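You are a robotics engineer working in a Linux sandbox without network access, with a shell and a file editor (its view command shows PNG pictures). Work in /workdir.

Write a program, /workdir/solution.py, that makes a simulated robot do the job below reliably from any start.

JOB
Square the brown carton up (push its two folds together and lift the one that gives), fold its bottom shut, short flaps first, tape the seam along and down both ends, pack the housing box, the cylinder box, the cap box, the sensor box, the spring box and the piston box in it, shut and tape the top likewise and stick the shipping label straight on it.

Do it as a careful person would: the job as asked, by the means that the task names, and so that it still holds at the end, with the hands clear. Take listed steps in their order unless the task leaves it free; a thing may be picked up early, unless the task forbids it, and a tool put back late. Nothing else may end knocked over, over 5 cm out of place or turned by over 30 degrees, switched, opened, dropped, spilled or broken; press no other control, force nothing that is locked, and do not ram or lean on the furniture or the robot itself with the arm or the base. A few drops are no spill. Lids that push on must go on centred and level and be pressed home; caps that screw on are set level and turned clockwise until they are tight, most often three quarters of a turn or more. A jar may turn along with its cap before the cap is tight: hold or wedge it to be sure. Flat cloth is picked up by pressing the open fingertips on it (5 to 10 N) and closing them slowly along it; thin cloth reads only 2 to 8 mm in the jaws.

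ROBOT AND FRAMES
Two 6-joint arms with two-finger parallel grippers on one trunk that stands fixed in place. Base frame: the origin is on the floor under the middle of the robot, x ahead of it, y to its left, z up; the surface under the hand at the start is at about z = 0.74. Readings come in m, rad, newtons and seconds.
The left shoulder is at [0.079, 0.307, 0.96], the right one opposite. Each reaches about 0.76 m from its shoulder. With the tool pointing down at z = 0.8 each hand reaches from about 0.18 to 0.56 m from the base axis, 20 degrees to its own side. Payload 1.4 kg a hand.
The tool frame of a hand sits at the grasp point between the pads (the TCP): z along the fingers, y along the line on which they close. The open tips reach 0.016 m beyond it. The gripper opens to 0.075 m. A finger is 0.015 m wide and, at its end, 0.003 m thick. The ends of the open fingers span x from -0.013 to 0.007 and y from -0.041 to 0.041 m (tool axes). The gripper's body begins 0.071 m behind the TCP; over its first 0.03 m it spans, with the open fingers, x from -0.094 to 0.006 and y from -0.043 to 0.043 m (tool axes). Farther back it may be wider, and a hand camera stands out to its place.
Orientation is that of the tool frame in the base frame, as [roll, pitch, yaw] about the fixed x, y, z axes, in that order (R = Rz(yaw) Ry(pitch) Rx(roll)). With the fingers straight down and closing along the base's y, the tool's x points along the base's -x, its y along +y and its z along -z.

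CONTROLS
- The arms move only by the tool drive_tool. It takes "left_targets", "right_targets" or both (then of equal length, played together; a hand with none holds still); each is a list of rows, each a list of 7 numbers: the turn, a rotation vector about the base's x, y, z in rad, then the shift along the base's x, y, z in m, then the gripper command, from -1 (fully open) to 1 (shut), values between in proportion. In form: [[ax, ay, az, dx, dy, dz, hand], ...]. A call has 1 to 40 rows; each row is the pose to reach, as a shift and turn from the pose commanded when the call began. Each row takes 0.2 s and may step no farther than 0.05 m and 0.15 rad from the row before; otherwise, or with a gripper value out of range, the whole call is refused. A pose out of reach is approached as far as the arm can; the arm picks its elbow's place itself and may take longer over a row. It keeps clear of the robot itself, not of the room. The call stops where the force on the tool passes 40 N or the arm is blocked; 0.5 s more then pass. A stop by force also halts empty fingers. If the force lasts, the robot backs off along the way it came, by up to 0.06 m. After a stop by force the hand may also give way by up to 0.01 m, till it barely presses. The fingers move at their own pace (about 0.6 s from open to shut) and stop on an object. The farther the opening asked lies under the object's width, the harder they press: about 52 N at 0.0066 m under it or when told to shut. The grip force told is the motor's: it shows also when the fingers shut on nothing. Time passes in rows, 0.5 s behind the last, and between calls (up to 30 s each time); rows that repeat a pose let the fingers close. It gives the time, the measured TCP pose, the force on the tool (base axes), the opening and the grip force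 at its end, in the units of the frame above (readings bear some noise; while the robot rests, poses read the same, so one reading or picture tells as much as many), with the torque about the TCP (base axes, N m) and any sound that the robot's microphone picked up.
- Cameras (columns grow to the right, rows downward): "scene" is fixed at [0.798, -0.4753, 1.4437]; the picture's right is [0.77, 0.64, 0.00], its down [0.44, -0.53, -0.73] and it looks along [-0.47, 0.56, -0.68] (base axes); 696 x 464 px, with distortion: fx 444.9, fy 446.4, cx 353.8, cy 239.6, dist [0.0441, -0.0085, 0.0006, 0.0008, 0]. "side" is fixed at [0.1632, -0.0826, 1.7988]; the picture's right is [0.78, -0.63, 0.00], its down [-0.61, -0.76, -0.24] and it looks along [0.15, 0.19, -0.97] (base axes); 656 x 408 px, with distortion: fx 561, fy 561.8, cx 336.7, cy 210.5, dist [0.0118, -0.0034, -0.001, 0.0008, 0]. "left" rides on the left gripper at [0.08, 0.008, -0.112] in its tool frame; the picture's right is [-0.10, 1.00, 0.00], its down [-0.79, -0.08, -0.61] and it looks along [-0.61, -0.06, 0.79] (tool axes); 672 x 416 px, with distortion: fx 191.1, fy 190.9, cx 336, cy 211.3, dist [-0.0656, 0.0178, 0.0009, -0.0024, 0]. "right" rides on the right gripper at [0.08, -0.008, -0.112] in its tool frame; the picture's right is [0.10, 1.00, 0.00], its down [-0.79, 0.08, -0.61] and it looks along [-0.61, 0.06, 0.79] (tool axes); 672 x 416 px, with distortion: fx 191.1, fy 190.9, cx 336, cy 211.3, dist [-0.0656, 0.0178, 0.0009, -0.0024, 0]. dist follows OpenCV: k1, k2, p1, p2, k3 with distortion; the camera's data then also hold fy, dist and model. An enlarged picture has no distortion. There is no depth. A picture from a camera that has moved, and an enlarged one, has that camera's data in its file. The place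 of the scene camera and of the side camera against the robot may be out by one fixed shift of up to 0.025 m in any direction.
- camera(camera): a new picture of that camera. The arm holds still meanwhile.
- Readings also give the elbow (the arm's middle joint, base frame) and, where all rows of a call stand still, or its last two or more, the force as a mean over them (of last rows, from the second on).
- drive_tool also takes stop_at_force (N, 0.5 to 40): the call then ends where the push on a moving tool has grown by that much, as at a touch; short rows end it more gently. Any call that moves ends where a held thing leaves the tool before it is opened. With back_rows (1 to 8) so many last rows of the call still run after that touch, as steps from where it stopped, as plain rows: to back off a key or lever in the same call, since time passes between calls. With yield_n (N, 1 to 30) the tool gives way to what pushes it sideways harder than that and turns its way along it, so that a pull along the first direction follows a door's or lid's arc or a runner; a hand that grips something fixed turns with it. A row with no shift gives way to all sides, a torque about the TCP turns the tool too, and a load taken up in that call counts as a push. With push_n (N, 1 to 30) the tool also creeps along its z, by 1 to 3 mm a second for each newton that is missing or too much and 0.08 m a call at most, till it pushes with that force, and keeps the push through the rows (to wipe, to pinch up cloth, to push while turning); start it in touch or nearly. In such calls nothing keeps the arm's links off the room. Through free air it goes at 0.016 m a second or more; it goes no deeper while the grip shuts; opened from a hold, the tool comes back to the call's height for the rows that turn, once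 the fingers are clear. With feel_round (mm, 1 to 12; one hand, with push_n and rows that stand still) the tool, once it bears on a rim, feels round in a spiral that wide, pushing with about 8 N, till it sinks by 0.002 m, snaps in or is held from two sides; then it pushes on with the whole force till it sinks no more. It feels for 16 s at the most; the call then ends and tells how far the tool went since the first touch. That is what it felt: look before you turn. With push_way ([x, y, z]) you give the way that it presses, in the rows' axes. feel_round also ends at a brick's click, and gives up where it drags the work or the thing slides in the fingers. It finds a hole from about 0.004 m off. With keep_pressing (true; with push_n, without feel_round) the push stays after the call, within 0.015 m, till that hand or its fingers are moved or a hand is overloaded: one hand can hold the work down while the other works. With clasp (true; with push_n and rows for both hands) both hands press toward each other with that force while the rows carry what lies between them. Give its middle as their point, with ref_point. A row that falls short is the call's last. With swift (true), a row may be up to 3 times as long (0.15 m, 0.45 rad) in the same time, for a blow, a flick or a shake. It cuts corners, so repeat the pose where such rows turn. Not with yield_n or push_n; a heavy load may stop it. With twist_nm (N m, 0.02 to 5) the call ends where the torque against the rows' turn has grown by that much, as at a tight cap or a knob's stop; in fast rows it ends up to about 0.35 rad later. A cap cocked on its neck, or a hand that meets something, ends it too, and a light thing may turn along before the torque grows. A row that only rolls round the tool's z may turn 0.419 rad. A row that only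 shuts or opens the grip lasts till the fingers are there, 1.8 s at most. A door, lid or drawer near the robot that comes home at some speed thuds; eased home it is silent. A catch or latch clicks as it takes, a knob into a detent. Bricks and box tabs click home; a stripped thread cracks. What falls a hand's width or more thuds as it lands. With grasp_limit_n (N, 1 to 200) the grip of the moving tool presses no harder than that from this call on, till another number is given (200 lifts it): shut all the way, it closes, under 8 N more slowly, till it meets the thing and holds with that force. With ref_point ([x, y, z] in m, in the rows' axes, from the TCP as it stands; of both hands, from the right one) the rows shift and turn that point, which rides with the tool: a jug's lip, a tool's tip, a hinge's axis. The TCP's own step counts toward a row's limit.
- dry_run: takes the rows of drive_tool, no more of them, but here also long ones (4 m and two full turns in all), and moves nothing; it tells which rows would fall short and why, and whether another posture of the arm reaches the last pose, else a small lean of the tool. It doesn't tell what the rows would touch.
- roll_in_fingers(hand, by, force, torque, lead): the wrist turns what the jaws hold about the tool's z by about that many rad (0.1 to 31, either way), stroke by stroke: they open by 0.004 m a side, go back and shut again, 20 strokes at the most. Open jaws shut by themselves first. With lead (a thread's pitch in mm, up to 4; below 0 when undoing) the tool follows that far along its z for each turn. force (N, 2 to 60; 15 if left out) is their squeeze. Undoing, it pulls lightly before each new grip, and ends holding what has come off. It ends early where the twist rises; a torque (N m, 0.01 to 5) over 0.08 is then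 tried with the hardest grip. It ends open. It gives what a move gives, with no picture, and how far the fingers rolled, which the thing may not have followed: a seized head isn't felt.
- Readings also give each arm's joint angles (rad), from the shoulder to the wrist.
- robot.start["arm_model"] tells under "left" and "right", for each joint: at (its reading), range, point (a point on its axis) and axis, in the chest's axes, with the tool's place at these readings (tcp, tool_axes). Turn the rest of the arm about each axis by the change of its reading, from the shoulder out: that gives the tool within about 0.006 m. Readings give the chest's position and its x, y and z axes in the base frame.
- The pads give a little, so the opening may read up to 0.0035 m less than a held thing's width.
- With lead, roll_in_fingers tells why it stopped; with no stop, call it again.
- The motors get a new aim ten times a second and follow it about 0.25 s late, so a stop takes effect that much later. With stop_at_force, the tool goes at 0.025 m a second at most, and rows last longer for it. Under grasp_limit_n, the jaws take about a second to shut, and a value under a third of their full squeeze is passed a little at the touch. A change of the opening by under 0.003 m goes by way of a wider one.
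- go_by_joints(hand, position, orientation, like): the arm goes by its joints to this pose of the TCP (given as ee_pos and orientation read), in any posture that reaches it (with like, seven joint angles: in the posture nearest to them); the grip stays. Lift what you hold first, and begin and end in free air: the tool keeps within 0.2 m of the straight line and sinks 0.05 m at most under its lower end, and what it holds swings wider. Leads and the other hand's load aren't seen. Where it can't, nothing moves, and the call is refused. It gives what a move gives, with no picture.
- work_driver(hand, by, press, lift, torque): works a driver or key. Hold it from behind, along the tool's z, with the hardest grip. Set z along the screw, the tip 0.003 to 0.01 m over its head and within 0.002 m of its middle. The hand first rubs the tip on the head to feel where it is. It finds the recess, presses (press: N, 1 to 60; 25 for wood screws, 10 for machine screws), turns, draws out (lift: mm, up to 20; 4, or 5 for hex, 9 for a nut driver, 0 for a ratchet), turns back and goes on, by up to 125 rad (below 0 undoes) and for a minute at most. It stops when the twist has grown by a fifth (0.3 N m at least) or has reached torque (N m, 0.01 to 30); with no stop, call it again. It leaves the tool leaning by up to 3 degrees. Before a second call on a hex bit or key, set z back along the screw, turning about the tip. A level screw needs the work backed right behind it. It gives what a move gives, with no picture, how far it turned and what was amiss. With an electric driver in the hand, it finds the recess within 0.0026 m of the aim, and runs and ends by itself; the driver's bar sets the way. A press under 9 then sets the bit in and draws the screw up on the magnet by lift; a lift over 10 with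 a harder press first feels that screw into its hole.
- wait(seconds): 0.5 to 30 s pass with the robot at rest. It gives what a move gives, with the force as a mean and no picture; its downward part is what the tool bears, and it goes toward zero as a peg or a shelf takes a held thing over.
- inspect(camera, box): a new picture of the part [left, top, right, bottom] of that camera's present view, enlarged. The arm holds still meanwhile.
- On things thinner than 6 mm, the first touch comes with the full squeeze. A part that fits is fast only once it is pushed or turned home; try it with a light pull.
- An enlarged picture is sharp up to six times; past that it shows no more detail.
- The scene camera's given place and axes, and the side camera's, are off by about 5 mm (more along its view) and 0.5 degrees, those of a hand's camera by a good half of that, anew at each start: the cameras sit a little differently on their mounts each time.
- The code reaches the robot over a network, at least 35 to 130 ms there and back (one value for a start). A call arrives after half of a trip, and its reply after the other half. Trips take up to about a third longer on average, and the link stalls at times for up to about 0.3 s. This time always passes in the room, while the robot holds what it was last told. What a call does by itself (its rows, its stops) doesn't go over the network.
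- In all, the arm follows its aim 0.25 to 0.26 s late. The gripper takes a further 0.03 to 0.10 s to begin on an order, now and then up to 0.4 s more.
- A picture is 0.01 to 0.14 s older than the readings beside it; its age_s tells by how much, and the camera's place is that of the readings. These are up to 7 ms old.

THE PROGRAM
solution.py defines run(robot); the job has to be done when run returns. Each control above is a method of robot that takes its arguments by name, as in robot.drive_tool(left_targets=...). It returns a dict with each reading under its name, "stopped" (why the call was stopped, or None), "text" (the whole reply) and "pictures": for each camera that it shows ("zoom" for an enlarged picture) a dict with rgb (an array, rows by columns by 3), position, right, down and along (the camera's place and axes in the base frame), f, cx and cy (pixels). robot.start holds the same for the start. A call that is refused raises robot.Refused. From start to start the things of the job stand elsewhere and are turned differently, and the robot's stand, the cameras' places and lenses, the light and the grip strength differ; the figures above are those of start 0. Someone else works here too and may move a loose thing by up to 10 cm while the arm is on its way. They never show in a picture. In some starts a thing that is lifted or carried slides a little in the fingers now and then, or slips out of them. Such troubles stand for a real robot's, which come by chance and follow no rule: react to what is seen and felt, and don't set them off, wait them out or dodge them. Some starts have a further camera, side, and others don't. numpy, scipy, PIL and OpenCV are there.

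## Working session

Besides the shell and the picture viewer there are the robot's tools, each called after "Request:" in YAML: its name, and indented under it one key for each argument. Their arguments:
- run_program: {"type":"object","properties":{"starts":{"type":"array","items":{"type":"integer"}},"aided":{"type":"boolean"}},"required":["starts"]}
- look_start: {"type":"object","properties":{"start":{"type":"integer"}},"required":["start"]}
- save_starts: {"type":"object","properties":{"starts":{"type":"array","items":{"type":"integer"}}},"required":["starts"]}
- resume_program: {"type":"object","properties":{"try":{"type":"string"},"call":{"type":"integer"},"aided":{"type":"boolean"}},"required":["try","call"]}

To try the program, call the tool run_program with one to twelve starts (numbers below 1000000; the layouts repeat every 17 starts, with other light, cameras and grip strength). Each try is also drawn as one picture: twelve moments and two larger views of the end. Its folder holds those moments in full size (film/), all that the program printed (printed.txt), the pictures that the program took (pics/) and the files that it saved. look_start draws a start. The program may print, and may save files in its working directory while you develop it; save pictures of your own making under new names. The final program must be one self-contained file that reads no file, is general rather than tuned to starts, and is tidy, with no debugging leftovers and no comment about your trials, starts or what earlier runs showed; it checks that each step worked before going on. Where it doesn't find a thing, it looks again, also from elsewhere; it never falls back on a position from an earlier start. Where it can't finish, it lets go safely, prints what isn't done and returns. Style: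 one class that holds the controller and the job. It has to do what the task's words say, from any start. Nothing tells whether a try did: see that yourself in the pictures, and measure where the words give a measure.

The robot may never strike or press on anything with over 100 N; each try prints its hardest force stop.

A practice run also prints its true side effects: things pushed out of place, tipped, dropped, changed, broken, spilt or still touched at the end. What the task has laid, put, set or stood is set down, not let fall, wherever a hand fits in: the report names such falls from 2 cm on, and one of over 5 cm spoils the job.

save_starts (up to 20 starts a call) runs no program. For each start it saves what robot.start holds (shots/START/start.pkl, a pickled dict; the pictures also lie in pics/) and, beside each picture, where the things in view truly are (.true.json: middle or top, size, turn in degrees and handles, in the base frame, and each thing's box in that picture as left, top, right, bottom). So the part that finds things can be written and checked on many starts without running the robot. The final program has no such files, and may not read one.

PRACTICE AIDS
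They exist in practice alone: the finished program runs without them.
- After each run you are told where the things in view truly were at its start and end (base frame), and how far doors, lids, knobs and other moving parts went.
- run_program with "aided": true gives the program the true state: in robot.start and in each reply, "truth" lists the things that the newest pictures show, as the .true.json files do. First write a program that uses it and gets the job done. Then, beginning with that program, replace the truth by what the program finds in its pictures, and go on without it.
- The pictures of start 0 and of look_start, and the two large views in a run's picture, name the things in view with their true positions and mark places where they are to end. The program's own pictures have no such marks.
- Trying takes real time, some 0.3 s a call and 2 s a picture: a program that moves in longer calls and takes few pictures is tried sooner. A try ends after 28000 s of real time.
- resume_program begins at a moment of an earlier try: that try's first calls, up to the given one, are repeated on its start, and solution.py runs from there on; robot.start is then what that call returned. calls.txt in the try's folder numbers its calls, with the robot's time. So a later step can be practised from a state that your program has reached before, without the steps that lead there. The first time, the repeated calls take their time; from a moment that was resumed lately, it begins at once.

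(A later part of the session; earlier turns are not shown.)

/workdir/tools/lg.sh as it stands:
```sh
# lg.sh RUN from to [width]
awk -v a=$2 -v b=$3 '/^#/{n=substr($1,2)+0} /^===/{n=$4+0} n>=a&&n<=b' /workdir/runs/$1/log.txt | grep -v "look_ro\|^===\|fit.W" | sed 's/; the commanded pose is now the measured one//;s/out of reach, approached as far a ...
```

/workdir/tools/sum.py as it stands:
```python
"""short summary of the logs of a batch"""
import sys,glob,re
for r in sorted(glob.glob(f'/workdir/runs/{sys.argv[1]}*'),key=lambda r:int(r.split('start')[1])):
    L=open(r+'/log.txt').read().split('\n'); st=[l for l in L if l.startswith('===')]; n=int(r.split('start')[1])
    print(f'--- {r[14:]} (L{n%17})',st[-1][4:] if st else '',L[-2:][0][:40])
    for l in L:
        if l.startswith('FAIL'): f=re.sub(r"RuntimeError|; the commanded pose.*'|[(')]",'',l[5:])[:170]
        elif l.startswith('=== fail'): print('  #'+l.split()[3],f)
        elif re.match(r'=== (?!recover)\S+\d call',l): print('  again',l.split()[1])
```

Request:
run_program:
  starts: [140,145,148,149,133,134,135,122]
  aided: true

```text
start 140: the program ran to its end; ended at 2229 s after 690 calls; force stops 0; side effects: none; picture: runs/100_start140/film.png
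truly, at the start (base frame, m): brown carton middle [0.368, -0.034, 0.742], turned -101.0 degrees; housing box middle [0.45, 0.333, 0.763], turned -92.0 degrees; brown carton inside top [0.329, -0.026, 0.818], turned -101.0 degrees; cylinder box middle [0.441, 0.203, 0.765], turned -97.0 degrees; cap box middle [0.37, 0.338, 0.766], turned -95.0 degrees; sensor box middle [0.361, 0.208, 0.761], turned -91.0 degrees; spring box middle [0.297, 0.343, 0.762], turned -90.0 degrees; piston box middle [0.289, 0.213, 0.763], turned -96.0 degrees; shipping label middle [0.506, -0.466, 0.815], turned -106.0 degrees; brown carton front bottom flap middle [0.286, -0.017, 0.742], turned to 0.0 degrees (shut 90.0, open 0.0); brown carton left bottom flap middle [0.297, 0.016, 0.748], turned to 0.0 degrees (shut 90.0, open 0.0); brown carton back bottom flap middle [0.256, -0.164, 0.751], turned to 0.0 degrees (shut 90.0, open 0.0); brown carton left wall middle [0.375, 0.001, 0.748], turned to 2.0 degrees (shut 90.0, open 0.0); brown carton back wall middle [0.338, -0.181, 0.751], turned to 178.0 degrees (shut 90.0, open 0.0); brown carton right wall middle [0.331, -0.215, 0.744], turned to 2.0 degrees (shut 90.0, open 0.0); brown carton front top flap middle [0.45, -0.051, 0.742], turned to 0.0 degrees (shut 90.0, open 0.0)
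truly, at the end (base frame, m): brown carton middle [0.486, -0.042, 0.787], turned -42.0 degrees; housing box middle [0.496, -0.118, 0.762], turned 132.0 degrees; brown carton inside top [0.435, -0.099, 0.748], turned -42.0 degrees; cylinder box middle [0.456, -0.159, 0.764], turned -41.0 degrees; cap box middle [0.387, -0.096, 0.765], turned -44.0 degrees; sensor box middle [0.429, -0.056, 0.76], turned 138.0 degrees; spring box middle [0.418, -0.13, 0.796], turned -40.0 degrees; piston box middle [0.456, -0.079, 0.79], turned 135.0 degrees; shipping label middle [0.412, -0.127, 0.835], turned -132.0 degrees; order board middle [0.361, 0.271, 0.744], turned -94.0 degrees; red tape gun middle [0.37, -0.485, 0.769], turned -82.0 degrees; brown carton back wall middle [0.386, -0.159, 0.787], turned to 91.5 degrees (shut 90.0, open 0.0); brown carton back top flap middle [0.412, -0.131, 0.833], turned to 90.0 degrees (shut 90.0, open 0.0); brown carton right top flap middle [0.49, -0.15, 0.829], turned to 89.9 degrees (shut 90.0, open 0.0); brown carton left top flap middle [0.382, -0.051, 0.829], turned to 89.9 degrees (shut 90.0, open 0.0); brown carton back bottom flap middle [0.412, -0.131, 0.742], turned to 90.0 degrees (shut 90.0, open 0.0)
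truly, parts that move: brown carton front bottom flap turns from 90 (shut) to 0 (open) degrees: 0 at the start, -0.9 to 90.9 on the way, 90 at the end; brown carton left bottom flap turns from 90 (shut) to 0 (open) degrees: 0 at the start, -0.1 to 172 on the way, 89.7 at the end; brown carton back bottom flap turns from 90 (shut) to 0 (open) degrees: 0 at the start, -1.3 to 90.7 on the way, 90 at the end; brown carton left wall turns from 90 (shut) to 0 (open) degrees: 2 at the start, 2 to 91.3 on the way, 88.5 at the end; brown carton back wall turns from 90 (shut) to 0 (open) degrees: 178 at the start, 54.7 to 178 on the way, 91.5 at the end; brown carton right wall turns from 90 (shut) to 0 (open) degrees: 2 at the start, 2 to 125.3 on the way, 88.5 at the end; brown carton front top flap turns from 90 (shut) to 0 (open) degrees: 0 at the start, -0.3 to 90.3 on the way, 90.2 at the end; brown carton left top flap turns from 90 (shut) to 0 (open) degrees: 0 at the start, 0 to 123.3 on the way, 89.9 at the end

start 145: the program ran to its end; ended at 1442 s after 418 calls; force stops 0; side effects: none; picture: runs/100_start145/film.png
truly, at the start (base frame, m): brown carton middle [0.432, -0.011, 0.742], turned -81.0 degrees; housing box middle [0.478, 0.394, 0.763], turned -73.0 degrees; brown carton inside top [0.392, -0.017, 0.818], turned -81.0 degrees; cylinder box middle [0.511, 0.268, 0.765], turned -78.0 degrees; cap box middle [0.401, 0.373, 0.766], turned -76.0 degrees; sensor box middle [0.434, 0.248, 0.761], turned -72.0 degrees; spring box middle [0.33, 0.355, 0.762], turned -71.0 degrees; piston box middle [0.363, 0.229, 0.763], turned -77.0 degrees; shipping label middle [0.53, -0.424, 0.815], turned -59.0 degrees; order board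 middle [0.413, 0.306, 0.744], turned -75.0 degrees; brown carton left bottom flap middle [0.347, 0.012, 0.748], turned to 0.0 degrees (shut 90.0, open 0.0); brown carton front bottom flap middle [0.349, -0.024, 0.742], turned to 0.0 degrees (shut 90.0, open 0.0); brown carton left wall middle [0.426, 0.024, 0.748], turned to 2.0 degrees (shut 90.0, open 0.0); brown carton back bottom flap middle [0.371, -0.172, 0.751], turned to 0.0 degrees (shut 90.0, open 0.0); brown carton right bottom flap middle [0.38, -0.206, 0.744], turned to -0.0 degrees (shut 90.0, open 0.0); hose plug middle [0.598, 0.392, 0.746], turned 90.0 degrees
truly, at the end (base frame, m): brown carton middle [0.481, -0.024, 0.787], turned -41.0 degrees; housing box middle [0.494, -0.095, 0.762], turned 133.0 degrees; brown carton inside top [0.431, -0.082, 0.748], turned -41.0 degrees; cylinder box middle [0.454, -0.14, 0.764], turned -40.0 degrees; cap box middle [0.384, -0.081, 0.765], turned 139.0 degrees; sensor box middle [0.426, -0.038, 0.76], turned -42.0 degrees; spring box middle [0.412, -0.113, 0.796], turned -40.0 degrees; piston box middle [0.448, -0.065, 0.791], turned 136.0 degrees; shipping label middle [0.46, -0.06, 0.835], turned 48.0 degrees; red tape gun middle [0.34, -0.424, 0.769], turned -75.0 degrees; order board middle [0.413, 0.306, 0.744], turned -75.0 degrees; brown carton back wall middle [0.384, -0.143, 0.787], turned to 92.1 degrees (shut 90.0, open 0.0); brown carton back top flap middle [0.409, -0.114, 0.833], turned to 89.8 degrees (shut 90.0, open 0.0); brown carton right top flap middle [0.488, -0.133, 0.829], turned to 89.9 degrees (shut 90.0, open 0.0); label feeder middle [0.552, -0.41, 0.777], turned -59.0 degrees; brown carton back bottom flap middle [0.409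, -0.114, 0.742], turned to 90.0 degrees (shut 90.0, open 0.0)
truly, parts that move: brown carton left bottom flap turns from 90 (shut) to 0 (open) degrees: 0 at the start, -0.1 to 172 on the way, 89.7 at the end; brown carton front bottom flap turns from 90 (shut) to 0 (open) degrees: 0 at the start, 0 to 90.8 on the way, 90 at the end; brown carton left wall turns from 90 (shut) to 0 (open) degrees: 2 at the start, 2 to 90.6 on the way, 87.9 at the end; brown carton back bottom flap turns from 90 (shut) to 0 (open) degrees: 0 at the start, -1.6 to 90.5 on the way, 90 at the end; brown carton right bottom flap turns from 90 (shut) to 0 (open) degrees: -0 at the start, -0 to 172 on the way, 89.7 at the end; brown carton back wall turns from 90 (shut) to 0 (open) degrees: 178 at the start, 54.4 to 178 on the way, 92.1 at the end; brown carton left top flap turns from 90 (shut) to 0 (open) degrees: 0 at the start, 0 to 125.3 on the way, 89.9 at the end; brown carton front top flap turns from 90 (shut) to 0 (open) degrees: 0 at the start, -0.8 to 90.3 on the way, 90.2 at the end

start 148: the program ran to its end; ended at 1658 s after 534 calls; force stops 0; side effects: none; picture: runs/100_start148/film.png
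truly, at the start (base frame, m): brown carton middle [0.396, 0.189, 0.742], turned -81.0 degrees; housing box middle [0.339, 0.531, 0.763], turned 7.0 degrees; brown carton inside top [0.356, 0.183, 0.818], turned -81.0 degrees; cylinder box middle [0.469, 0.542, 0.765], turned 2.0 degrees; cap box middle [0.346, 0.451, 0.766], turned 4.0 degrees; sensor box middle [0.475, 0.462, 0.761], turned 8.0 degrees; spring box middle [0.352, 0.378, 0.762], turned 9.0 degrees; piston box middle [0.482, 0.389, 0.763], turned 3.0 degrees; shipping label middle [0.57, -0.298, 0.815], turned -93.0 degrees; brown carton back bottom flap middle [0.336, 0.028, 0.751], turned to 0.0 degrees (shut 90.0, open 0.0); order board middle [0.414, 0.452, 0.744], turned 5.0 degrees; brown carton back wall middle [0.418, 0.041, 0.751], turned to 178.0 degrees (shut 90.0, open 0.0); brown carton right wall middle [0.424, 0.006, 0.744], turned to 2.0 degrees (shut 90.0, open 0.0); brown carton front bottom flap middle [0.313, 0.176, 0.742], turned to 0.0 degrees (shut 90.0, open 0.0); brown carton left bottom flap middle [0.311, 0.211, 0.748], turned to 0.0 degrees (shut 90.0, open 0.0); brown carton left wall middle [0.39, 0.224, 0.748], turned to 2.0 degrees (shut 90.0, open 0.0)
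truly, at the end (base frame, m): brown carton middle [0.475, 0.042, 0.787], turned -37.0 degrees; housing box middle [0.496, -0.035, 0.762], turned -40.0 degrees; brown carton inside top [0.429, -0.02, 0.748], turned -37.0 degrees; cylinder box middle [0.453, -0.073, 0.764], turned -36.0 degrees; cap box middle [0.382, -0.02, 0.765], turned -37.0 degrees; piston box middle [0.446, 0.005, 0.79], turned -38.0 degrees; shipping label middle [0.41, -0.05, 0.835], turned -126.0 degrees; red tape gun middle [0.413, -0.368, 0.769], turned -86.0 degrees; order board middle [0.414, 0.452, 0.744], turned 5.0 degrees; brown carton back wall middle [0.387, -0.084, 0.787], turned to 91.9 degrees (shut 90.0, open 0.0); brown carton back top flap middle [0.41, -0.053, 0.833], turned to 90.1 degrees (shut 90.0, open 0.0); brown carton left wall middle [0.341, 0.045, 0.787], turned to 88.1 degrees (shut 90.0, open 0.0); brown carton left top flap middle [0.372, 0.024, 0.829], turned to 89.9 degrees (shut 90.0, open 0.0); label feeder middle [0.596, -0.3, 0.777], turned -93.0 degrees; brown carton right top flap middle [0.49, -0.066, 0.829], turned to 89.9 degrees (shut 90.0, open 0.0); brown carton back bottom flap middle [0.41, -0.053, 0.742], turned to 90.0 degrees (shut 90.0, open 0.0)
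truly, parts that move: brown carton back bottom flap turns from 90 (shut) to 0 (open) degrees: 0 at the start, -1.6 to 90.6 on the way, 90 at the end; brown carton back wall turns from 90 (shut) to 0 (open) degrees: 178 at the start, 52.7 to 178 on the way, 91.9 at the end; brown carton right wall turns from 90 (shut) to 0 (open) degrees: 2 at the start, 2 to 127.3 on the way, 88.1 at the end; brown carton front bottom flap turns from 90 (shut) to 0 (open) degrees: 0 at the start, 0 to 90.8 on the way, 90 at the end; brown carton left bottom flap turns from 90 (shut) to 0 (open) degrees: 0 at the start, 0 to 172 on the way, 89.7 at the end; brown carton left wall turns from 90 (shut) to 0 (open) degrees: 2 at the start, 2 to 91 on the way, 88.1 at the end; brown carton right top flap turns from 90 (shut) to 0 (open) degrees: -0 at the start, -0 to 100.2 on the way, 89.9 at the end; brown carton back top flap turns from 90 (shut) to 0 (open) degrees: 0 at the start, -4.3 to 90.3 on the way, 90.1 at the end

start 149: the program ran to its end; ended at 1861 s after 585 calls; force stops 0; side effects: none; picture: runs/100_start149/film.png
truly, at the start (base frame, m): housing box middle [0.477, 0.444, 0.763], turned -75.0 degrees; brown carton inside top [0.401, 0.046, 0.819], turned -99.0 degrees; cylinder box middle [0.506, 0.317, 0.765], turned -80.0 degrees; cap box middle [0.399, 0.426, 0.766], turned -78.0 degrees; sensor box middle [0.428, 0.299, 0.761], turned -74.0 degrees; spring box middle [0.328, 0.41, 0.762], turned -73.0 degrees; piston box middle [0.357, 0.283, 0.763], turned -79.0 degrees; shipping label middle [0.555, -0.285, 0.815], turned -74.0 degrees; brown carton front bottom flap middle [0.357, 0.053, 0.742], turned to 0.0 degrees (shut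 90.0, open 0.0); brown carton back bottom flap middle [0.335, -0.095, 0.751], turned to 0.0 degrees (shut 90.0, open 0.0); brown carton left bottom flap middle [0.367, 0.087, 0.749], turned to 0.0 degrees (shut 90.0, open 0.0); brown carton back wall middle [0.418, -0.108, 0.751], turned to 178.0 degrees (shut 90.0, open 0.0); brown carton left wall middle [0.446, 0.075, 0.749], turned to 2.0 degrees (shut 90.0, open 0.0); order board middle [0.41, 0.359, 0.744], turned -77.0 degrees; brown carton front top flap middle [0.523, 0.028, 0.742], turned to 0.0 degrees (shut 90.0, open 0.0); brown carton back top flap middle [0.501, -0.12, 0.751], turned to -0.0 degrees (shut 90.0, open 0.0)
truly, at the end (base frame, m): brown carton middle [0.483, 0.079, 0.787], turned -32.0 degrees; housing box middle [0.505, 0.011, 0.762], turned 143.0 degrees; brown carton inside top [0.442, 0.014, 0.748], turned -32.0 degrees; cylinder box middle [0.471, -0.037, 0.764], turned -32.0 degrees; cap box middle [0.393, 0.012, 0.765], turned 147.0 degrees; spring box middle [0.43, -0.016, 0.796], turned -33.0 degrees; shipping label middle [0.422, -0.016, 0.835], turned -123.0 degrees; red tape gun middle [0.401, -0.362, 0.769], turned -89.0 degrees; order board middle [0.41, 0.359, 0.744], turned -77.0 degrees; brown carton left wall middle [0.348, 0.073, 0.787], turned to 88.9 degrees (shut 90.0, open 0.0); brown carton left top flap middle [0.381, 0.053, 0.829], turned to 89.8 degrees (shut 90.0, open 0.0); brown carton back wall middle [0.403, -0.052, 0.787], turned to 91.1 degrees (shut 90.0, open 0.0); label feeder middle [0.58, -0.278, 0.777], turned -74.0 degrees; brown carton front top flap middle [0.463, 0.047, 0.833], turned to 90.1 degrees (shut 90.0, open 0.0); brown carton left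 bottom flap middle [0.381, 0.053, 0.745], turned to 89.7 degrees (shut 90.0, open 0.0); brown carton back top flap middle [0.424, -0.02, 0.833], turned to 90.1 degrees (shut 90.0, open 0.0)
truly, parts that move: brown carton front bottom flap turns from 90 (shut) to 0 (open) degrees: 0 at the start, 0 to 91 on the way, 90 at the end; brown carton back bottom flap turns from 90 (shut) to 0 (open) degrees: 0 at the start, -1.1 to 90.9 on the way, 90 at the end; brown carton left bottom flap turns from 90 (shut) to 0 (open) degrees: 0 at the start, -0.4 to 172 on the way, 89.7 at the end; brown carton back wall turns from 90 (shut) to 0 (open) degrees: 178 at the start, 58.5 to 178 on the way, 91.1 at the end; brown carton left wall turns from 90 (shut) to 0 (open) degrees: 2 at the start, 2 to 121.5 on the way, 88.9 at the end; brown carton front top flap turns from 90 (shut) to 0 (open) degrees: 0 at the start, -1.1 to 90.3 on the way, 90.1 at the end; brown carton back top flap turns from 90 (shut) to 0 (open) degrees: -0 at the start, -6.6 to 90.3 on the way, 90.1 at the end; brown carton left top flap turns from 90 (shut) to 0 (open) degrees: 0 at the start, 0 to 113.3 on the way, 89.8 at the end

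start 133: the program ran to its end; ended at 1406 s after 539 calls; force stops 5, the hardest at 44 N; side effects: none; picture: runs/100_start133/film.png
truly, at the start (base frame, m): brown carton middle [0.475, 0.023, 0.742], turned -62.0 degrees; housing box middle [0.355, 0.239, 0.763], turned 96.0 degrees; brown carton inside top [0.44, 0.004, 0.818], turned -62.0 degrees; cylinder box middle [0.345, 0.369, 0.765], turned 91.0 degrees; cap box middle [0.435, 0.245, 0.766], turned 93.0 degrees; sensor box middle [0.425, 0.375, 0.761], turned 97.0 degrees; spring box middle [0.508, 0.251, 0.762], turned 98.0 degrees; piston box middle [0.498, 0.38, 0.763], turned 92.0 degrees; shipping label middle [0.636, -0.411, 0.815], turned -91.0 degrees; brown carton left bottom flap middle [0.388, 0.016, 0.748], turned to 0.0 degrees (shut 90.0, open 0.0); brown carton front bottom flap middle [0.401, -0.017, 0.742], turned to 0.0 degrees (shut 90.0, open 0.0); order board middle [0.435, 0.313, 0.744], turned 94.0 degrees; brown carton left wall middle [0.458, 0.054, 0.748], turned to 2.0 degrees (shut 90.0, open 0.0); brown carton back bottom flap middle [0.472, -0.149, 0.751], turned to 0.0 degrees (shut 90.0, open 0.0); brown carton left top flap middle [0.529, 0.092, 0.748], turned to 0.0 degrees (shut 90.0, open 0.0); brown carton right bottom flap middle [0.492, -0.178, 0.744], turned to -0.0 degrees (shut 90.0, open 0.0)
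truly, at the end (base frame, m): brown carton middle [0.429, 0.044, 0.787], turned -91.0 degrees; housing box middle [0.379, -0.015, 0.762], turned 81.0 degrees; brown carton inside top [0.352, 0.046, 0.748], turned -91.0 degrees; cylinder box middle [0.321, -0.01, 0.764], turned -91.0 degrees; cap box middle [0.324, 0.08, 0.765], turned -93.0 degrees; sensor box middle [0.383, 0.076, 0.76], turned -92.0 degrees; spring box middle [0.317, 0.041, 0.796], turned 89.0 degrees; piston box middle [0.378, 0.042, 0.791], turned 88.0 degrees; shipping label middle [0.636, -0.411, 0.815], turned -91.0 degrees; brown carton left top flap middle [0.354, 0.155, 0.867], turned to 1.5 degrees (shut 90.0, open 0.0); red tape gun middle [0.427, -0.413, 0.769], turned -92.0 degrees; order board middle [0.435, 0.313, 0.744], turned 94.0 degrees; brown carton left wall middle [0.354, 0.156, 0.787], turned to 88.2 degrees (shut 90.0, open 0.0); brown carton right top flap middle [0.349, -0.067, 0.867], turned to 1.5 degrees (shut 90.0, open 0.0); brown carton back top flap middle [0.276, 0.044, 0.871], turned to 1.2 degrees (shut 90.0, open 0.0); brown carton left bottom flap middle [0.355, 0.117, 0.745], turned to 89.8 degrees (shut 90.0, open 0.0)
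truly, parts that move: brown carton left bottom flap turns from 90 (shut) to 0 (open) degrees: 0 at the start, -0.5 to 171.9 on the way, 89.8 at the end; brown carton front bottom flap turns from 90 (shut) to 0 (open) degrees: 0 at the start, 0 to 90.8 on the way, 90.1 at the end; brown carton left wall turns from 90 (shut) to 0 (open) degrees: 2 at the start, 2 to 123.7 on the way, 88.2 at the end; brown carton back bottom flap turns from 90 (shut) to 0 (open) degrees: 0 at the start, -1.2 to 90.6 on the way, 90.1 at the end; brown carton left top flap turns from 90 (shut) to 0 (open) degrees: 0 at the start, 0 to 2.3 on the way, 1.5 at the end; brown carton right bottom flap turns from 90 (shut) to 0 (open) degrees: -0 at the start, -0.3 to 172 on the way, 89.8 at the end; brown carton front top flap turns from 90 (shut) to 0 (open) degrees: 0 at the start, 0 to 7.2 on the way, 4.7 at the end; brown carton back wall turns from 90 (shut) to 0 (open) degrees: 178 at the start, 56.3 to 178 on the way, 91.8 at the end

start 134: the program ran to its end; ended at 2116 s after 677 calls; force stops 0; side effects: none; picture: runs/100_start134/film.png
truly, at the start (base frame, m): brown carton middle [0.443, -0.098, 0.742], turned -47.0 degrees; housing box middle [0.343, 0.139, 0.763], turned 93.0 degrees; brown carton inside top [0.414, -0.125, 0.818], turned -47.0 degrees; cylinder box middle [0.339, 0.269, 0.765], turned 88.0 degrees; cap box middle [0.423, 0.141, 0.766], turned 90.0 degrees; sensor box middle [0.419, 0.271, 0.761], turned 94.0 degrees; spring box middle [0.496, 0.143, 0.762], turned 95.0 degrees; piston box middle [0.492, 0.273, 0.763], turned 89.0 degrees; shipping label middle [0.583, -0.47, 0.815], turned -122.0 degrees; order board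 middle [0.426, 0.209, 0.744], turned 91.0 degrees; brown carton left bottom flap middle [0.361, -0.127, 0.748], turned to 0.0 degrees (shut 90.0, open 0.0); brown carton left wall middle [0.419, -0.072, 0.748], turned to 2.0 degrees (shut 90.0, open 0.0); brown carton left top flap middle [0.478, -0.018, 0.748], turned to 0.0 degrees (shut 90.0, open 0.0); brown carton front bottom flap middle [0.382, -0.155, 0.742], turned to 0.0 degrees (shut 90.0, open 0.0); brown carton front top flap middle [0.505, -0.041, 0.742], turned to 0.0 degrees (shut 90.0, open 0.0); brown carton back bottom flap middle [0.484, -0.265, 0.751], turned to 0.0 degrees (shut 90.0, open 0.0)
truly, at the end (base frame, m): brown carton middle [0.47, -0.015, 0.787], turned -43.0 degrees; housing box middle [0.481, -0.09, 0.762], turned 131.0 degrees; brown carton inside top [0.417, -0.071, 0.748], turned -43.0 degrees; cylinder box middle [0.439, -0.13, 0.764], turned 138.0 degrees; cap box middle [0.372, -0.064, 0.765], turned -49.0 degrees; sensor box middle [0.416, -0.026, 0.76], turned -44.0 degrees; spring box middle [0.399, -0.098, 0.796], turned 136.0 degrees; piston box middle [0.441, -0.054, 0.791], turned 134.0 degrees; shipping label middle [0.395, -0.097, 0.835], turned -134.0 degrees; red tape gun middle [0.408, -0.515, 0.769], turned -80.0 degrees; brown carton back wall middle [0.369, -0.131, 0.787], turned to 92.3 degrees (shut 90.0, open 0.0); order board middle [0.426, 0.209, 0.744], turned 91.0 degrees; brown carton back top flap middle [0.395, -0.103, 0.833], turned to 90.2 degrees (shut 90.0, open 0.0); brown carton right top flap middle [0.472, -0.124, 0.829], turned to 89.9 degrees (shut 90.0, open 0.0); brown carton right wall middle [0.501, -0.15, 0.787], turned to 87.7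 degrees (shut 90.0, open 0.0); brown carton back bottom flap middle [0.395, -0.103, 0.742], turned to 90.0 degrees (shut 90.0, open 0.0)
truly, parts that move: brown carton left bottom flap turns from 90 (shut) to 0 (open) degrees: 0 at the start, -0.1 to 171.9 on the way, 89.7 at the end; brown carton left wall turns from 90 (shut) to 0 (open) degrees: 2 at the start, 2 to 91.3 on the way, 87.7 at the end; brown carton left top flap turns from 90 (shut) to 0 (open) degrees: 0 at the start, 0 to 125.3 on the way, 89.9 at the end; brown carton front bottom flap turns from 90 (shut) to 0 (open) degrees: 0 at the start, 0 to 90.8 on the way, 90 at the end; brown carton front top flap turns from 90 (shut) to 0 (open) degrees: 0 at the start, -1.1 to 90.3 on the way, 90.2 at the end; brown carton back bottom flap turns from 90 (shut) to 0 (open) degrees: 0 at the start, -1.6 to 90.7 on the way, 90 at the end; brown carton back wall turns from 90 (shut) to 0 (open) degrees: 178 at the start, 52.5 to 178 on the way, 92.3 at the end; brown carton right bottom flap turns from 90 (shut) to 0 (open) degrees: -0 at the start, -0 to 172 on the way, 89.7 at the end

start 135: the program ran to its end; ended at 1820 s after 513 calls; force stops 0; side effects: none; picture: runs/100_start135/film.png
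truly, at the start (base frame, m): brown carton middle [0.367, 0.103, 0.742], turned -93.0 degrees; housing box middle [0.218, 0.363, 0.763], turned 96.0 degrees; brown carton inside top [0.328, 0.105, 0.818], turned -93.0 degrees; cylinder box middle [0.209, 0.492, 0.765], turned 91.0 degrees; cap box middle [0.298, 0.369, 0.766], turned 93.0 degrees; sensor box middle [0.288, 0.498, 0.761], turned 97.0 degrees; spring box middle [0.371, 0.374, 0.762], turned 98.0 degrees; piston box middle [0.361, 0.504, 0.763], turned 92.0 degrees; shipping label middle [0.454, -0.276, 0.815], turned -110.0 degrees; brown carton back bottom flap middle [0.275, -0.042, 0.751], turned to 0.0 degrees (shut 90.0, open 0.0); brown carton front bottom flap middle [0.284, 0.107, 0.742], turned to 0.0 degrees (shut 90.0, open 0.0); order board middle [0.298, 0.437, 0.744], turned 94.0 degrees; brown carton left bottom flap middle [0.289, 0.142, 0.748], turned to 0.0 degrees (shut 90.0, open 0.0); brown carton back wall middle [0.359, -0.047, 0.751], turned to 178.0 degrees (shut 90.0, open 0.0); brown carton left wall middle [0.369, 0.138, 0.748], turned to 2.0 degrees (shut 90.0, open 0.0); hose plug middle [0.498, 0.442, 0.746], turned 90.0 degrees
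truly, at the end (base frame, m): brown carton middle [0.484, -0.008, 0.787], turned -42.0 degrees; housing box middle [0.494, -0.081, 0.762], turned -46.0 degrees; cylinder box middle [0.45, -0.128, 0.764], turned -46.0 degrees; cap box middle [0.381, -0.06, 0.765], turned 134.0 degrees; sensor box middle [0.429, -0.024, 0.76], turned 134.0 degrees; piston box middle [0.449, -0.043, 0.79], turned -44.0 degrees; shipping label middle [0.405, -0.094, 0.835], turned -132.0 degrees; red tape gun middle [0.282, -0.4, 0.769], turned -93.0 degrees; order board middle [0.298, 0.437, 0.744], turned 94.0 degrees; label feeder middle [0.479, -0.285, 0.777], turned -110.0 degrees; brown carton back wall middle [0.381, -0.123, 0.787], turned to 90.2 degrees (shut 90.0, open 0.0); brown carton back top flap middle [0.407, -0.095, 0.833], turned to 90.1 degrees (shut 90.0, open 0.0); hose plug middle [0.498, 0.442, 0.746], turned 90.0 degrees; hose plug middle [0.498, -0.472, 0.746], turned -90.0 degrees; hose plug middle [0.498, 0.478, 0.746], turned -90.0 degrees; brown carton right top flap middle [0.487, -0.115, 0.829], turned to 89.9 degrees (shut 90.0, open 0.0)
truly, parts that move: brown carton back bottom flap turns from 90 (shut) to 0 (open) degrees: 0 at the start, -1 to 91.2 on the way, 90 at the end; brown carton front bottom flap turns from 90 (shut) to 0 (open) degrees: 0 at the start, 0 to 91.2 on the way, 90 at the end; brown carton left bottom flap turns from 90 (shut) to 0 (open) degrees: 0 at the start, -0.6 to 171.8 on the way, 89.7 at the end; brown carton back wall turns from 90 (shut) to 0 (open) degrees: 178 at the start, 54.2 to 178 on the way, 90.2 at the end; brown carton left wall turns from 90 (shut) to 0 (open) degrees: 2 at the start, 2 to 90.8 on the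 way, 89.8 at the end; brown carton back top flap turns from 90 (shut) to 0 (open) degrees: 0 at the start, -6.1 to 90.3 on the way, 90.1 at the end; brown carton front top flap turns from 90 (shut) to 0 (open) degrees: 0 at the start, -0.9 to 90.3 on the way, 90.2 at the end; brown carton left top flap turns from 90 (shut) to 0 (open) degrees: 0 at the start, -0.5 to 123.9 on the way, 89.9 at the end

start 122: the program ran to its end; ended at 1492 s after 474 calls; force stops 0; side effects: none; picture: runs/100_start122/film.png
truly, at the start (base frame, m): housing box middle [0.52, 0.457, 0.763], turned -84.0 degrees; brown carton inside top [0.408, 0.073, 0.818], turned -110.0 degrees; cylinder box middle [0.528, 0.327, 0.765], turned -89.0 degrees; cap box middle [0.44, 0.452, 0.766], turned -87.0 degrees; sensor box middle [0.449, 0.322, 0.761], turned -83.0 degrees; spring box middle [0.367, 0.447, 0.762], turned -82.0 degrees; piston box middle [0.376, 0.317, 0.763], turned -88.0 degrees; shipping label middle [0.601, -0.294, 0.815], turned -72.0 degrees; brown carton back bottom flap middle [0.317, -0.053, 0.751], turned to 0.0 degrees (shut 90.0, open 0.0); brown carton front bottom flap middle [0.367, 0.088, 0.742], turned to 0.0 degrees (shut 90.0, open 0.0); brown carton back wall middle [0.396, -0.081, 0.751], turned to 178.0 degrees (shut 90.0, open 0.0); brown carton left bottom flap middle [0.382, 0.12, 0.748], turned to 0.0 degrees (shut 90.0, open 0.0); brown carton left wall middle [0.457, 0.093, 0.748], turned to 2.0 degrees (shut 90.0, open 0.0); order board middle [0.44, 0.383, 0.744], turned -86.0 degrees; brown carton back top flap middle [0.475, -0.109, 0.751], turned to 0.0 degrees (shut 90.0, open 0.0); brown carton front top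 flap middle [0.525, 0.032, 0.742], turned to 0.0 degrees (shut 90.0, open 0.0)
truly, at the end (base frame, m): brown carton middle [0.476, -0.016, 0.787], turned -40.0 degrees; housing box middle [0.493, -0.087, 0.762], turned 133.0 degrees; brown carton inside top [0.427, -0.074, 0.748], turned -40.0 degrees; cylinder box middle [0.451, -0.133, 0.764], turned -37.0 degrees; cap box middle [0.381, -0.074, 0.765], turned -43.0 degrees; sensor box middle [0.422, -0.032, 0.76], turned -41.0 degrees; piston box middle [0.447, -0.054, 0.79], turned -44.0 degrees; shipping label middle [0.402, -0.101, 0.835], turned -131.0 degrees; red tape gun middle [0.391, -0.418, 0.769], turned -91.0 degrees; order board middle [0.44, 0.383, 0.744], turned -86.0 degrees; brown carton back wall middle [0.379, -0.135, 0.787], turned to 91.4 degrees (shut 90.0, open 0.0); brown carton back top flap middle [0.404, -0.106, 0.833], turned to 90.1 degrees (shut 90.0, open 0.0); brown carton right top flap middle [0.483, -0.124, 0.829], turned to 89.9 degrees (shut 90.0, open 0.0); brown carton back bottom flap middle [0.404, -0.106, 0.742], turned to 90.0 degrees (shut 90.0, open 0.0); brown carton left top flap middle [0.372, -0.027, 0.829], turned to 89.9 degrees (shut 90.0, open 0.0); brown carton right wall middle [0.513, -0.148, 0.787], turned to 88.6 degrees (shut 90.0, open 0.0)
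truly, parts that move: brown carton back bottom flap turns from 90 (shut) to 0 (open) degrees: 0 at the start, -2.1 to 90.6 on the way, 90 at the end; brown carton front bottom flap turns from 90 (shut) to 0 (open) degrees: 0 at the start, 0 to 90.9 on the way, 90 at the end; brown carton back wall turns from 90 (shut) to 0 (open) degrees: 178 at the start, 53.8 to 178 on the way, 91.4 at the end; brown carton left bottom flap turns from 90 (shut) to 0 (open) degrees: 0 at the start, -0.4 to 172 on the way, 89.7 at the end; brown carton left wall turns from 90 (shut) to 0 (open) degrees: 2 at the start, 2 to 91.7 on the way, 88.6 at the end; brown carton back top flap turns from 90 (shut) to 0 (open) degrees: 0 at the start, -6.3 to 90.3 on the way, 90.1 at the end; brown carton front top flap turns from 90 (shut) to 0 (open) degrees: 0 at the start, -1.4 to 90.3 on the way, 90.2 at the end; brown carton left top flap turns from 90 (shut) to 0 (open) degrees: 0 at the start, 0 to 112.7 on the way, 89.9 at the end
```

```bash
cd /workdir; python3 tools/sum.py 100
```

```text
--- 100_start122 (L3) park-left-right call 472 t=1492 real=1674 cpu=219 END []
  #240 pack-housing the left hand does not hold what it should pack:2161 take:2032 move:1400 check:1410
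--- 100_start133 (L14) park-left-right call 537 t=1406 real=1595 cpu=246 END ['fold the short top flaps']
  #363 pack-sensor the left hand does not hold what it should pack:2161 take:2032 move:11 move:1400
  #438 tuck_top stopped in row 21 left hand: the force on the tool passed its limit at 43 N the readings are from after the stop tuck_top:1996 perform:1910 move:11 move:1396
  #470 tuck_top stopped in row 18 left hand: the force on the tool passed its limit at 43 N the readings are from after the stop tuck_top:1996 perform:1910 move:11 move:1396
  #488 tuck_top stopped in row 19 left hand: the force on the tool passed its limit at 44 N the readings are from after the stop tuck_top:1996 perform:1910 move:11 move:1396
  #506 tuck_top stopped in row 19 left hand: the force on the tool passed its limit at 43 N the readings are from after the stop tuck_top:1996 perform:1910 move:11 move:1396
  #524 tuck_top stopped in row 19 left hand: the force on the tool passed its limit at 43 N the readings are from after the stop tuck_top:1996 perform:1910 move:11 move:1396
--- 100_start134 (L15) park-left-right call 675 t=2116 real=2500 cpu=354 END []
  #170 seal-bottom something holds the right hand back seal:2092 tape:2110 move:1398 settle:1423
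  #217 seal-bottom something holds the right hand back seal:2092 tape:2110 move:1398 settle:1423
  #223 recover stopped in row 7 right hand: the held thing left the tool recover:2247 put_gun_back:2142 move:1396 drive:46
  #270 seal-bottom the right hand does not get down to where it should seal:2083 perform:1910 move:1400 check:1413
  #338 seal-bottom something holds the right hand back seal:2092 tape:2110 move:1398 settle:1423
--- 100_start135 (L16) park-left-right call 512 t=1820 real=2057 cpu=295 END []
  #130 seal-bottom the right hand does not hold what it should seal:2089 take:2032 move:1400 check:1410
  #248 pack-cylinder the left hand does not hold what it should pack:2161 take:2032 move:1400 check:1410
  #260 pack-cylinder the left hand does not hold what it should pack:2161 take:2032 move:1400 check:1410
  #272 pack-cylinder the left hand does not hold what it should pack:2161 take:2032 move:1400 check:1410
  #411 seal-top something holds the right hand back seal:2092 tape:2110 move:1398 settle:1423
--- 100_start140 (L4) park-left-right call 688 t=2228 real=2657 cpu=383 END []
  #179 seal-bottom something holds the right hand back seal:2092 tape:2110 move:1398 settle:1423
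  #223 seal-bottom something holds the right hand back seal:2092 tape:2110 move:1398 settle:1423
  #285 seal-bottom the tape has a gap seal:2095
  #340 seal-bottom the tape has a gap seal:2095
  #477 pack-cap the left hand does not hold what it should pack:2161 take:2032 move:1400 check:1410
  #478 recover stopped in row 1 left hand: the held thing left the tool recover:2245 let_go:2241 move:1396 drive:46
--- 100_start145 (L9) park-left-right call 417 t=1442 real=1578 cpu=204 END []
  #248 pack-sensor the left hand does not hold what it should pack:2161 take:2032 move:1400 check:1410
--- 100_start148 (L12) park-left-right call 532 t=1658 real=1899 cpu=277 END []
  #394 seal-top stopped in row 1 right hand: the held thing left the tool seal:2092 tape:2105 travel:1539 move:1396
--- 100_start149 (L13) park-left-right call 583 t=1860 real=2232 cpu=329 END []
  #166 seal-bottom something holds the right hand back seal:2092 tape:2110 move:1398 settle:1423
  #302 pack-housing the left hand does not hold what it should pack:2161 take:2032 move:1400 check:1410
  #477 seal-top something holds the right hand back seal:2092 tape:2110 move:1398 settle:1423
```

```bash
cd /workdir; sh tools/lg.sh 100_start133 420 472 220
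```

```text
#423 perform L op2.8 ftf=0
#424 perform Le[1 1 -3]F[-6 4 -2] carton[438 -61 787 -77 90] ftf=4
   fit4 0.72 [378 -80 -77] c92 [2 4 5 1] err[1 0 0 0]
   fit4 0.78 [377 -79 -77] c92 [2 5 7 1] err[0 1 0 0]
#438 perform Le[-20 57 71] Re[10 -57 75]  !! stopped in row 21 (left hand): the force on the tool passed its limit at 43 N (the readings are from after the stop)
FAIL tuck_top RuntimeError('stopped in row 21 (left hand): the force on the tool passed its limit at 43 N (the readings are from after the stop)') tuck_top:1996 perform:1910 move:11 move:1396
#439 let_go Le[5 -10 -2] Re[3 8 -3]F[-1 0 -4] 
   fit4 0.60 [377 -79 -78] c92 [72 4 58 1] err[1 0 0 0]
   fit4 0.70 [377 -79 -78] c92 [72 4 6 1] err[1 0 0 0]
   fit4 0.62 [377 -79 -78] c92 [2 4 59 1] err[0 0 0 0]
   fit4 0.73 [377 -79 -78] c92 [2 4 6 1] err[1 0 0 0]
   plan tucking towing. m12 [362 43 -89] 3s
   fit3 0.87 [377 -80 -78] c92 [-2 5 5 -1] err[0 -1 0 0]
#456 perform Le[1 -2 4] op2.4 ftf=1
#457 perform L carton[429 45 787 -88 90] ftf=5
   fit4 0.69 [368 40 -88] c92 [1 5 3 1] err[1 0 0 0]
   fit4 0.74 [367 41 -88] c92 [0 4 3 1] err[0 2 0 0]
#470 perform Le[-9 59 74] Re[0 -61 73]  !! stopped in row 18 (left hand): the force on the tool passed its limit at 43 N (the readings are from after the stop)
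FAIL tuck_top RuntimeError('stopped in row 18 (left hand): the force on the tool passed its limit at 43 N (the readings are from after the stop)') tuck_top:1996 perform:1910 move:11 move:1396
#471 let_go Le[5 -10 0] Re[1 13 1]F[5 4 1] 
   fit4 0.50 [369 40 -90] c92 [77 5 61 -1] err[3 1 0 -1]
   fit4 0.61 [369 40 -90] c92 [77 5 0 0] err[2 1 0 -1]
   fit4 0.56 [369 41 -90] c93 [2 5 62 0] err[2 1 0 -1]
   fit4 0.69 [369 41 -89] c93 [2 5 1 1] err[2 1 0 -1]
```

```bash
cd /workdir; for x in "134 162 172" "134 209 224" "149 158 168" "140 171 181" "135 404 412"; do set -- $x; echo "--- $1"; sh tools/lg.sh 100_start$1 $2 $3 200; done
```

```text
--- 134
#163 tape Re[-3 0 -3] op21.7 Le[1 15 -8]F[-2 1 19] gun[492 -257 994 -94 89]
#164 tape RF[-5 3 -8] op21.7 gun[495 -258 998 -88 89]
#165 tape Re[-16 12 0]F[1 -4 -5] op21.7 Le[6 19 -7]F[0 3 17] carton[298 -165 864 -48 88] gun[474 -241 1031 -118 88] !! heard: rip
#166 tape Re[-17 11 -1]F[1 -4 -5] op21.7 
#167 tape Re[-18 10 -3]F[0 -5 -6] op21.7 gun[477 -240 1030 -121 88]
#168 tape Re[-18 11 -3]F[-1 -3 -6] op21.7 gun[478 -238 1031 -125 88]
#169 tape Re[-6 -68 -35]F[6 -6 -1] op21.7 Le[0 20 -8]F[-2 2 17] carton[282 -164 862 -54 87] lbf=97 gun[423 -221 1031 -82 80]
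#170 tape Re[-6 -81 -34]F[1 -6 -6] op21.7 Le[-2 20 -8]F[-2 1 17] carton[275 -162 862 -56 87] gun[410 -216 1033 -82 80] lw=91
FAIL seal-bottom RuntimeError('something holds the right hand back') seal:2092 tape:2110 move:1398 settle:1423
#171 let_go L Re[1 -3 -1]F[-2 -1 -6] op21.7 carton[276 -157 861 -55 90] gun[410 -216 1050 -82 79] lw=87 kbf=53 fbf=54
--- 134
#209 tape Re[-3 2 -1]F[-1 0 -5] op21.7 gun[475 -254 998 -82 89]
#210 tape RF[-1 1 -6] op21.7 
#211 tape R op21.7 gun[474 -255 998 -72 89]
#212 tape Re[-15 9 -2]F[2 -4 -7] op21.7 Le[-11 1 -8]F[-3 1 16] carton[280 -155 861 -51 87] gun[454 -239 1029 -110 88] fbf=86 !! heard: rip
#213 tape Re[-17 7 -4]F[1 -5 -6] op21.7 gun[457 -237 1029 -125 88]
#214 tape Re[-18 7 -5]F[2 -5 -5] op21.7 gun[460 -235 1030 -125 88]
#215 tape Re[-18 7 -5]F[1 -6 -5] op21.7 
#216 tape Re[-9 -70 -34]F[0 -5 -7] op21.7 Le[-15 5 -9]F[-3 0 18] carton[269 -151 860 -55 87] gun[402 -216 1032 -84 80]
#217 tape Re[-12 -84 -34]F[6 -7 -3] op21.7 Le[-18 6 -9]F[-3 1 17] carton[261 -147 860 -57 87] gun[389 -210 1032 -84 79]
FAIL seal-bottom RuntimeError('something holds the right hand back') seal:2092 tape:2110 move:1398 settle:1423
#218 let_go L RF[-1 -2 -5] op21.7 carton[257 -142 859 -58 87] gun[388 -209 1049 -85 79] fbf=54 kbf=53
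#219 park L carton[262 -141 861 -59 90]
#220 approac R op21.7 carton[266 -142 861 -57 90] gun[404 -514 835 -86 2] !! heard: snap
   grasp [-1 0 -2] [0 2 0]
#222 put_gun RF[-2 0 -5] op21.7 gun[406 -512 832 -86 1]
#223 put_gun Re[7 -6 29] op0.3 gun[376 -522 769 -83 0] !! stopped in row 7 (right hand): the held thing left the tool
FAIL recover RuntimeError('stopped in row 7 (right hand): the held thing left the tool') recover:2247 put_gun_back:2142 move:1396 drive:46
#224 let_go L R 
   fit4 0.72 [344 -104 -57] c87 [85 74 80 90] err[-2 -2 0 0]
   fit4 0.81 [344 -105 -58] c87 [95 49 94 51] err[-1 -3 0 -1]
--- 149
#159 tape RF[5 0 0] op21.9 Le[-4 15 -6]F[0 2 20] gun[545 -128 994 -87 88]
#160 tape RF[-2 0 -4] op21.9 
#161 tape R op21.9 
#162 tape Re[-11 4 0]F[-1 -4 -7] op21.9 Le[8 18 -4]F[2 4 17] gun[529 -119 1030 -95 88] kbf=85 !! heard: rip
#163 tape Re[-13 3 -2]F[-4 -7 -8] op21.9 gun[530 -118 1029 -99 87]
#164 tape Re[-13 3 -3]F[-5 -7 -9] op21.9 
#165 tape Re[5 -71 -42]F[11 -1 -1] op21.9 Le[4 18 -5]F[2 3 17] carton[337 -69 861 -42 90] lbf=102 gun[482 -113 1022 -79 79]
#166 tape Re[9 -92 -42]F[8 -4 -1] op21.9 Le[-1 19 -5]F[0 4 18] carton[326 -68 862 -46 90] gun[461 -107 1023 -77 77] kbf=87
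FAIL seal-bottom RuntimeError('something holds the right hand back') seal:2092 tape:2110 move:1398 settle:1423
#167 let_go L RF[-2 0 -6] op21.9 carton[318 -71 861 -42 90] gun[460 -104 1042 -77 77] lbf=96 kbf=52 fbf=54
--- 140
#171 tape Re[1 -10 -2]F[-1 -2 5] op22.0 
#172 tape Re[1 -10 -2] op22.0 gun[431 -167 1069 -67 87]
#173 tape Re[2 -9 0]F[2 -2 6] op22.0 Le[1 4 -3]F[-2 3 16] carton[331 -166 861 -51 90] gun[411 -144 1070 -62 87] lbf=101 !! heard: rip
#174 tape Re[2 -13 -2]F[1 -2 4] op22.0 Le[2 4 -10]F[-12 3 1] gun[306 -15 1053 -57 86] !! heard: rip, rip
#175 tape Re[14 -35 24]F[-2 6 0] op22.0 Le[8 9 -3]F[-2 4 16] gun[280 17 1039 -56 88] !! the left forearm leant on something, up to 9 N | heard: snap, rip
#176 tape Re[16 -46 35] op22.0 gun[285 18 1035 -56 87] !! heard: rip
#177 tape Re[21 -53 46] op22.0 gun[289 20 1031 -56 87] !! heard: rip
#178 tape Re[25 -60 58] op22.0 gun[290 19 1028 -57 88]
#179 tape Re[25 -86 56]F[-4 7 -3] op22.0 Le[6 7 -4]F[5 0 16] gun[289 -7 1052 -59 85]
FAIL seal-bottom RuntimeError('something holds the right hand back') seal:2092 tape:2110 move:1398 settle:1423
#180 let_go L RF[-1 0 -5] op22.0 gun[291 -6 1070 -58 85] lbf=99 !! heard: snap
--- 135
#404 take RF[0 0 -6] op21.9 gun[280 -402 842 -96 4]
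   plan taping. m-12  5s
#405 tape RF[-3 -2 -5] op21.9 gun[546 -193 1007 -70 86]
   grasp [-1 0 -2] [0 3 0]
   plan taping. m-9  3s
#407 tape R op21.9 Le[-10 2 -10]F[1 -2 15] gun[554 -195 919 -96 88]
#408 tape Re[-10 10 -1]F[3 -4 -7] op21.9 Le[-8 0 -9]F[0 0 14] carton[469 -4 787 -44 90] gun[539 -180 953 -100 88] !! heard: rip, rip, snap, rip
#409 tape Re[-9 10 -1]F[3 -4 -6] op21.9 
#410 tape Re[5 -64 -34]F[7 -5 -2] op21.9 Le[-10 1 -9]F[0 -1 14] gun[498 -175 955 -79 81] !! heard: rip
#411 tape Re[2 -86 -37]F[6 -5 -4] op21.9 Le[-17 8 -10]F[-2 0 16] carton[460 -2 787 -47 90] gun[469 -160 953 -76 79]
FAIL seal-top RuntimeError('something holds the right hand back') seal:2092 tape:2110 move:1398 settle:1423
#412 let_go L Re[3 -3 1]F[-2 -1 -5] op21.9 gun[470 -159 973 -76 79] !! heard: snap
```

```bash
cd /workdir; grep "tilt" runs/100_start133/log.txt | awk 'NR<=30 || NR%3==0' | cut -c1-110; for x in "134 158 163" "149 153 159" "135 398 404"; do set -- $x; echo "--- $1"; sh tools/lg.sh 100_start$1 $2 $3 170; done
```

```text
#162  tilt83 ax[-1 0] aim[150 3 -3] is[149 0 -4] true-est[-1 2 1]
#163  tilt88 ax[0 0] aim[143 3 -52] is[140 2 -55] true-est[0 1 1]
#164  tilt88 ax[0 0] aim[145 4 -49] is[143 2 -51] true-est[-1 1 0]
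#165  tilt91 ax[0 1] aim[141 4 -50] is[122 0 -53] true-est[1 1 0]
#166  tilt90 ax[0 1] aim[137 4 -50] is[120 0 -52] true-est[2 1 1]
#167  tilt90 ax[1 1] aim[133 3 -51] is[118 0 -53] true-est[3 0 1]
#168  tilt90 ax[0 0] aim[129 3 -51] is[115 0 -53] true-est[4 0 1]
#169  tilt90 ax[1 0] aim[124 3 -52] is[111 1 -52] true-est[5 1 1]
#170  tilt90 ax[0 1] aim[124 3 -47] is[112 -2 -49] true-est[5 1 1]
#171 rip tilt90 ax[0 1] aim[124 3 -32] is[111 -2 -31] true-est[5 0 1]
#172  tilt90 ax[0 1] aim[124 3 -17] is[111 -2 -19] true-est[5 1 0]
#173  tilt90 ax[0 1] aim[125 7 -14] is[111 -1 -19] true-est[4 1 1]
#174 rip tilt90 ax[0 1] aim[125 10 -12] is[111 2 -17] true-est[4 0 1]
#175  tilt90 ax[0 1] aim[125 8 -11] is[112 3 -13] true-est[3 1 1]
#176  tilt89 ax[0 1] aim[125 5 -9] is[114 2 -11] true-est[3 0 0]
#177  tilt89 ax[0 0] aim[124 3 -8] is[117 2 -9] true-est[2 0 0]
#178  tilt89 ax[1 0] aim[123 3 7] is[112 1 9] true-est[2 0 1]
#179  tilt90 ax[1 0] aim[114 3 19] is[103 3 18] true-est[1 1 0]
#180  tilt89 ax[0 1] aim[106 3 20] is[98 -1 16] true-est[1 2 1]
#181  tilt89 ax[0 1] aim[105 3 17] is[97 -2 13] true-est[2 1 0]
#182 rip tilt89 ax[0 1] aim[103 3 14] is[95 -2 10] true-est[1 1 1]
#183  tilt89 ax[0 1] aim[102 3 11] is[95 -2 9] true-est[1 1 2]
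#184  tilt87 ax[-1 1] aim[90 3 11] is[90 -1 9] true-est[2 1 3]
#185 rip tilt85 ax[-1 0] aim[79 3 10] is[80 -1 9] true-est[2 2 3]
#186  tilt83 ax[-1 1] aim[68 3 10] is[70 -1 8] true-est[1 3 3]
#187 rip tilt81 ax[-2 1] aim[57 3 10] is[60 0 8] true-est[1 3 4]
#188  tilt81 ax[-2 1] aim[53 3 10] is[57 0 8] true-est[2 3 4]
#189  tilt79 ax[-2 1] aim[42 3 11] is[47 0 7] true-est[2 3 4]
#190 rip tilt78 ax[-2 1] aim[35 3 11] is[39 -1 7] true-est[1 3 4]
#191  tilt78 ax[-2 1] aim[32 6 11] is[36 1 7] true-est[1 3 4]
#194  tilt78 ax[-2 1] aim[31 7 11] is[34 2 7] true-est[2 3 4]
#197  tilt78 ax[-2 1] aim[31 7 11] is[30 5 8] true-est[1 3 4]
#200  tilt78 ax[-2 1] aim[31 7 11] is[30 5 8] true-est[1 3 4]
#203  tilt78 ax[-2 1] aim[31 7 11] is[30 5 8] true-est[2 3 4]
#206  tilt76 ax[-2 0] aim[22 7 10] is[23 4 8] true-est[1 3 4]
#209  tilt69 ax[-3 0] aim[-5 5 9] is[-6 4 7] true-est[1 3 5]
#212 rip tilt62 ax[-4 0] aim[-34 3 10] is[-36 4 7] true-est[0 3 5]
#215  tilt55 ax[-4 0] aim[-59 3 10] is[-61 3 7] true-est[0 3 4]
#218 rip tilt49 ax[-4 0] aim[-86 3 11] is[-88 3 6] true-est[0 3 5]
#221  tilt48 ax[-4 0] aim[-88 3 11] is[-90 3 6] true-est[0 3 4]
#224  tilt48 ax[-4 0] aim[-88 3 11] is[-91 3 6] true-est[0 2 4]
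#227  tilt44 ax[-3 0] aim[-121 3 6] is[-125 4 3] true-est[-4 3 1]
#230  tilt42 ax[-3 0] aim[-125 3 -12] is[-127 5 -14] true-est[-6 1 0]
#233 rip tilt40 ax[-3 0] aim[-124 2 -11] is[-121 2 -9] true-est[-8 2 -2]
#236  tilt38 ax[-3 1] aim[-125 5 -14] is[-116 0 -13] true-est[-8 1 -2]
#239 rip tilt39 ax[-4 0] aim[-125 4 -45] is[-116 2 -42] true-est[-7 2 -2]
#242  tilt56 ax[-3 1] aim[-123 3 -56] is[-122 0 -55] true-est[-6 2 0]
#245  tilt60 ax[-4 1] aim[-142 3 -51] is[-130 -2 -53] true-est[-2 3 0]
#248  tilt62 ax[-4 0] aim[-150 3 36] is[-149 4 36] true-est[-5 3 1]
#251  tilt62 ax[-4 0] aim[-150 3 50] is[-149 4 50] true-est[-5 3 1]
--- 134
#159 take R op21.7 gun[406 -520 770 -87 2]
#160 take RF[-1 1 -8] op21.7 gun[406 -521 838 -87 2]
   plan taping. m2  3s
#161 tape R op21.7 gun[484 -253 1083 -68 87]
   grasp [0 1 -2] [0 2 1]
   plan taping. m3  3s
#163 tape Re[-3 0 -3] op21.7 Le[1 15 -8]F[-2 1 19] gun[492 -257 994 -94 89]
--- 149
#155 take R op21.9 gun[405 -364 771 -96 3]
#156 take RF[1 0 -7] op21.9 gun[406 -365 838 -96 3]
   plan gun m4  0s
   plan taping. m0  4s
#157 tape RF[-2 0 -4] op21.9 gun[539 -123 1083 -59 86]
   grasp [0 1 -1] [0 2 0]
   plan taping. m-1  5s
#159 tape RF[5 0 0] op21.9 Le[-4 15 -6]F[0 2 20] gun[545 -128 994 -87 88]
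--- 135
#403 take RF[-1 0 4] op21.9 gun[278 -401 771 -96 3]
#404 take RF[0 0 -6] op21.9 gun[280 -402 842 -96 4]
   plan taping. m-12  5s
```

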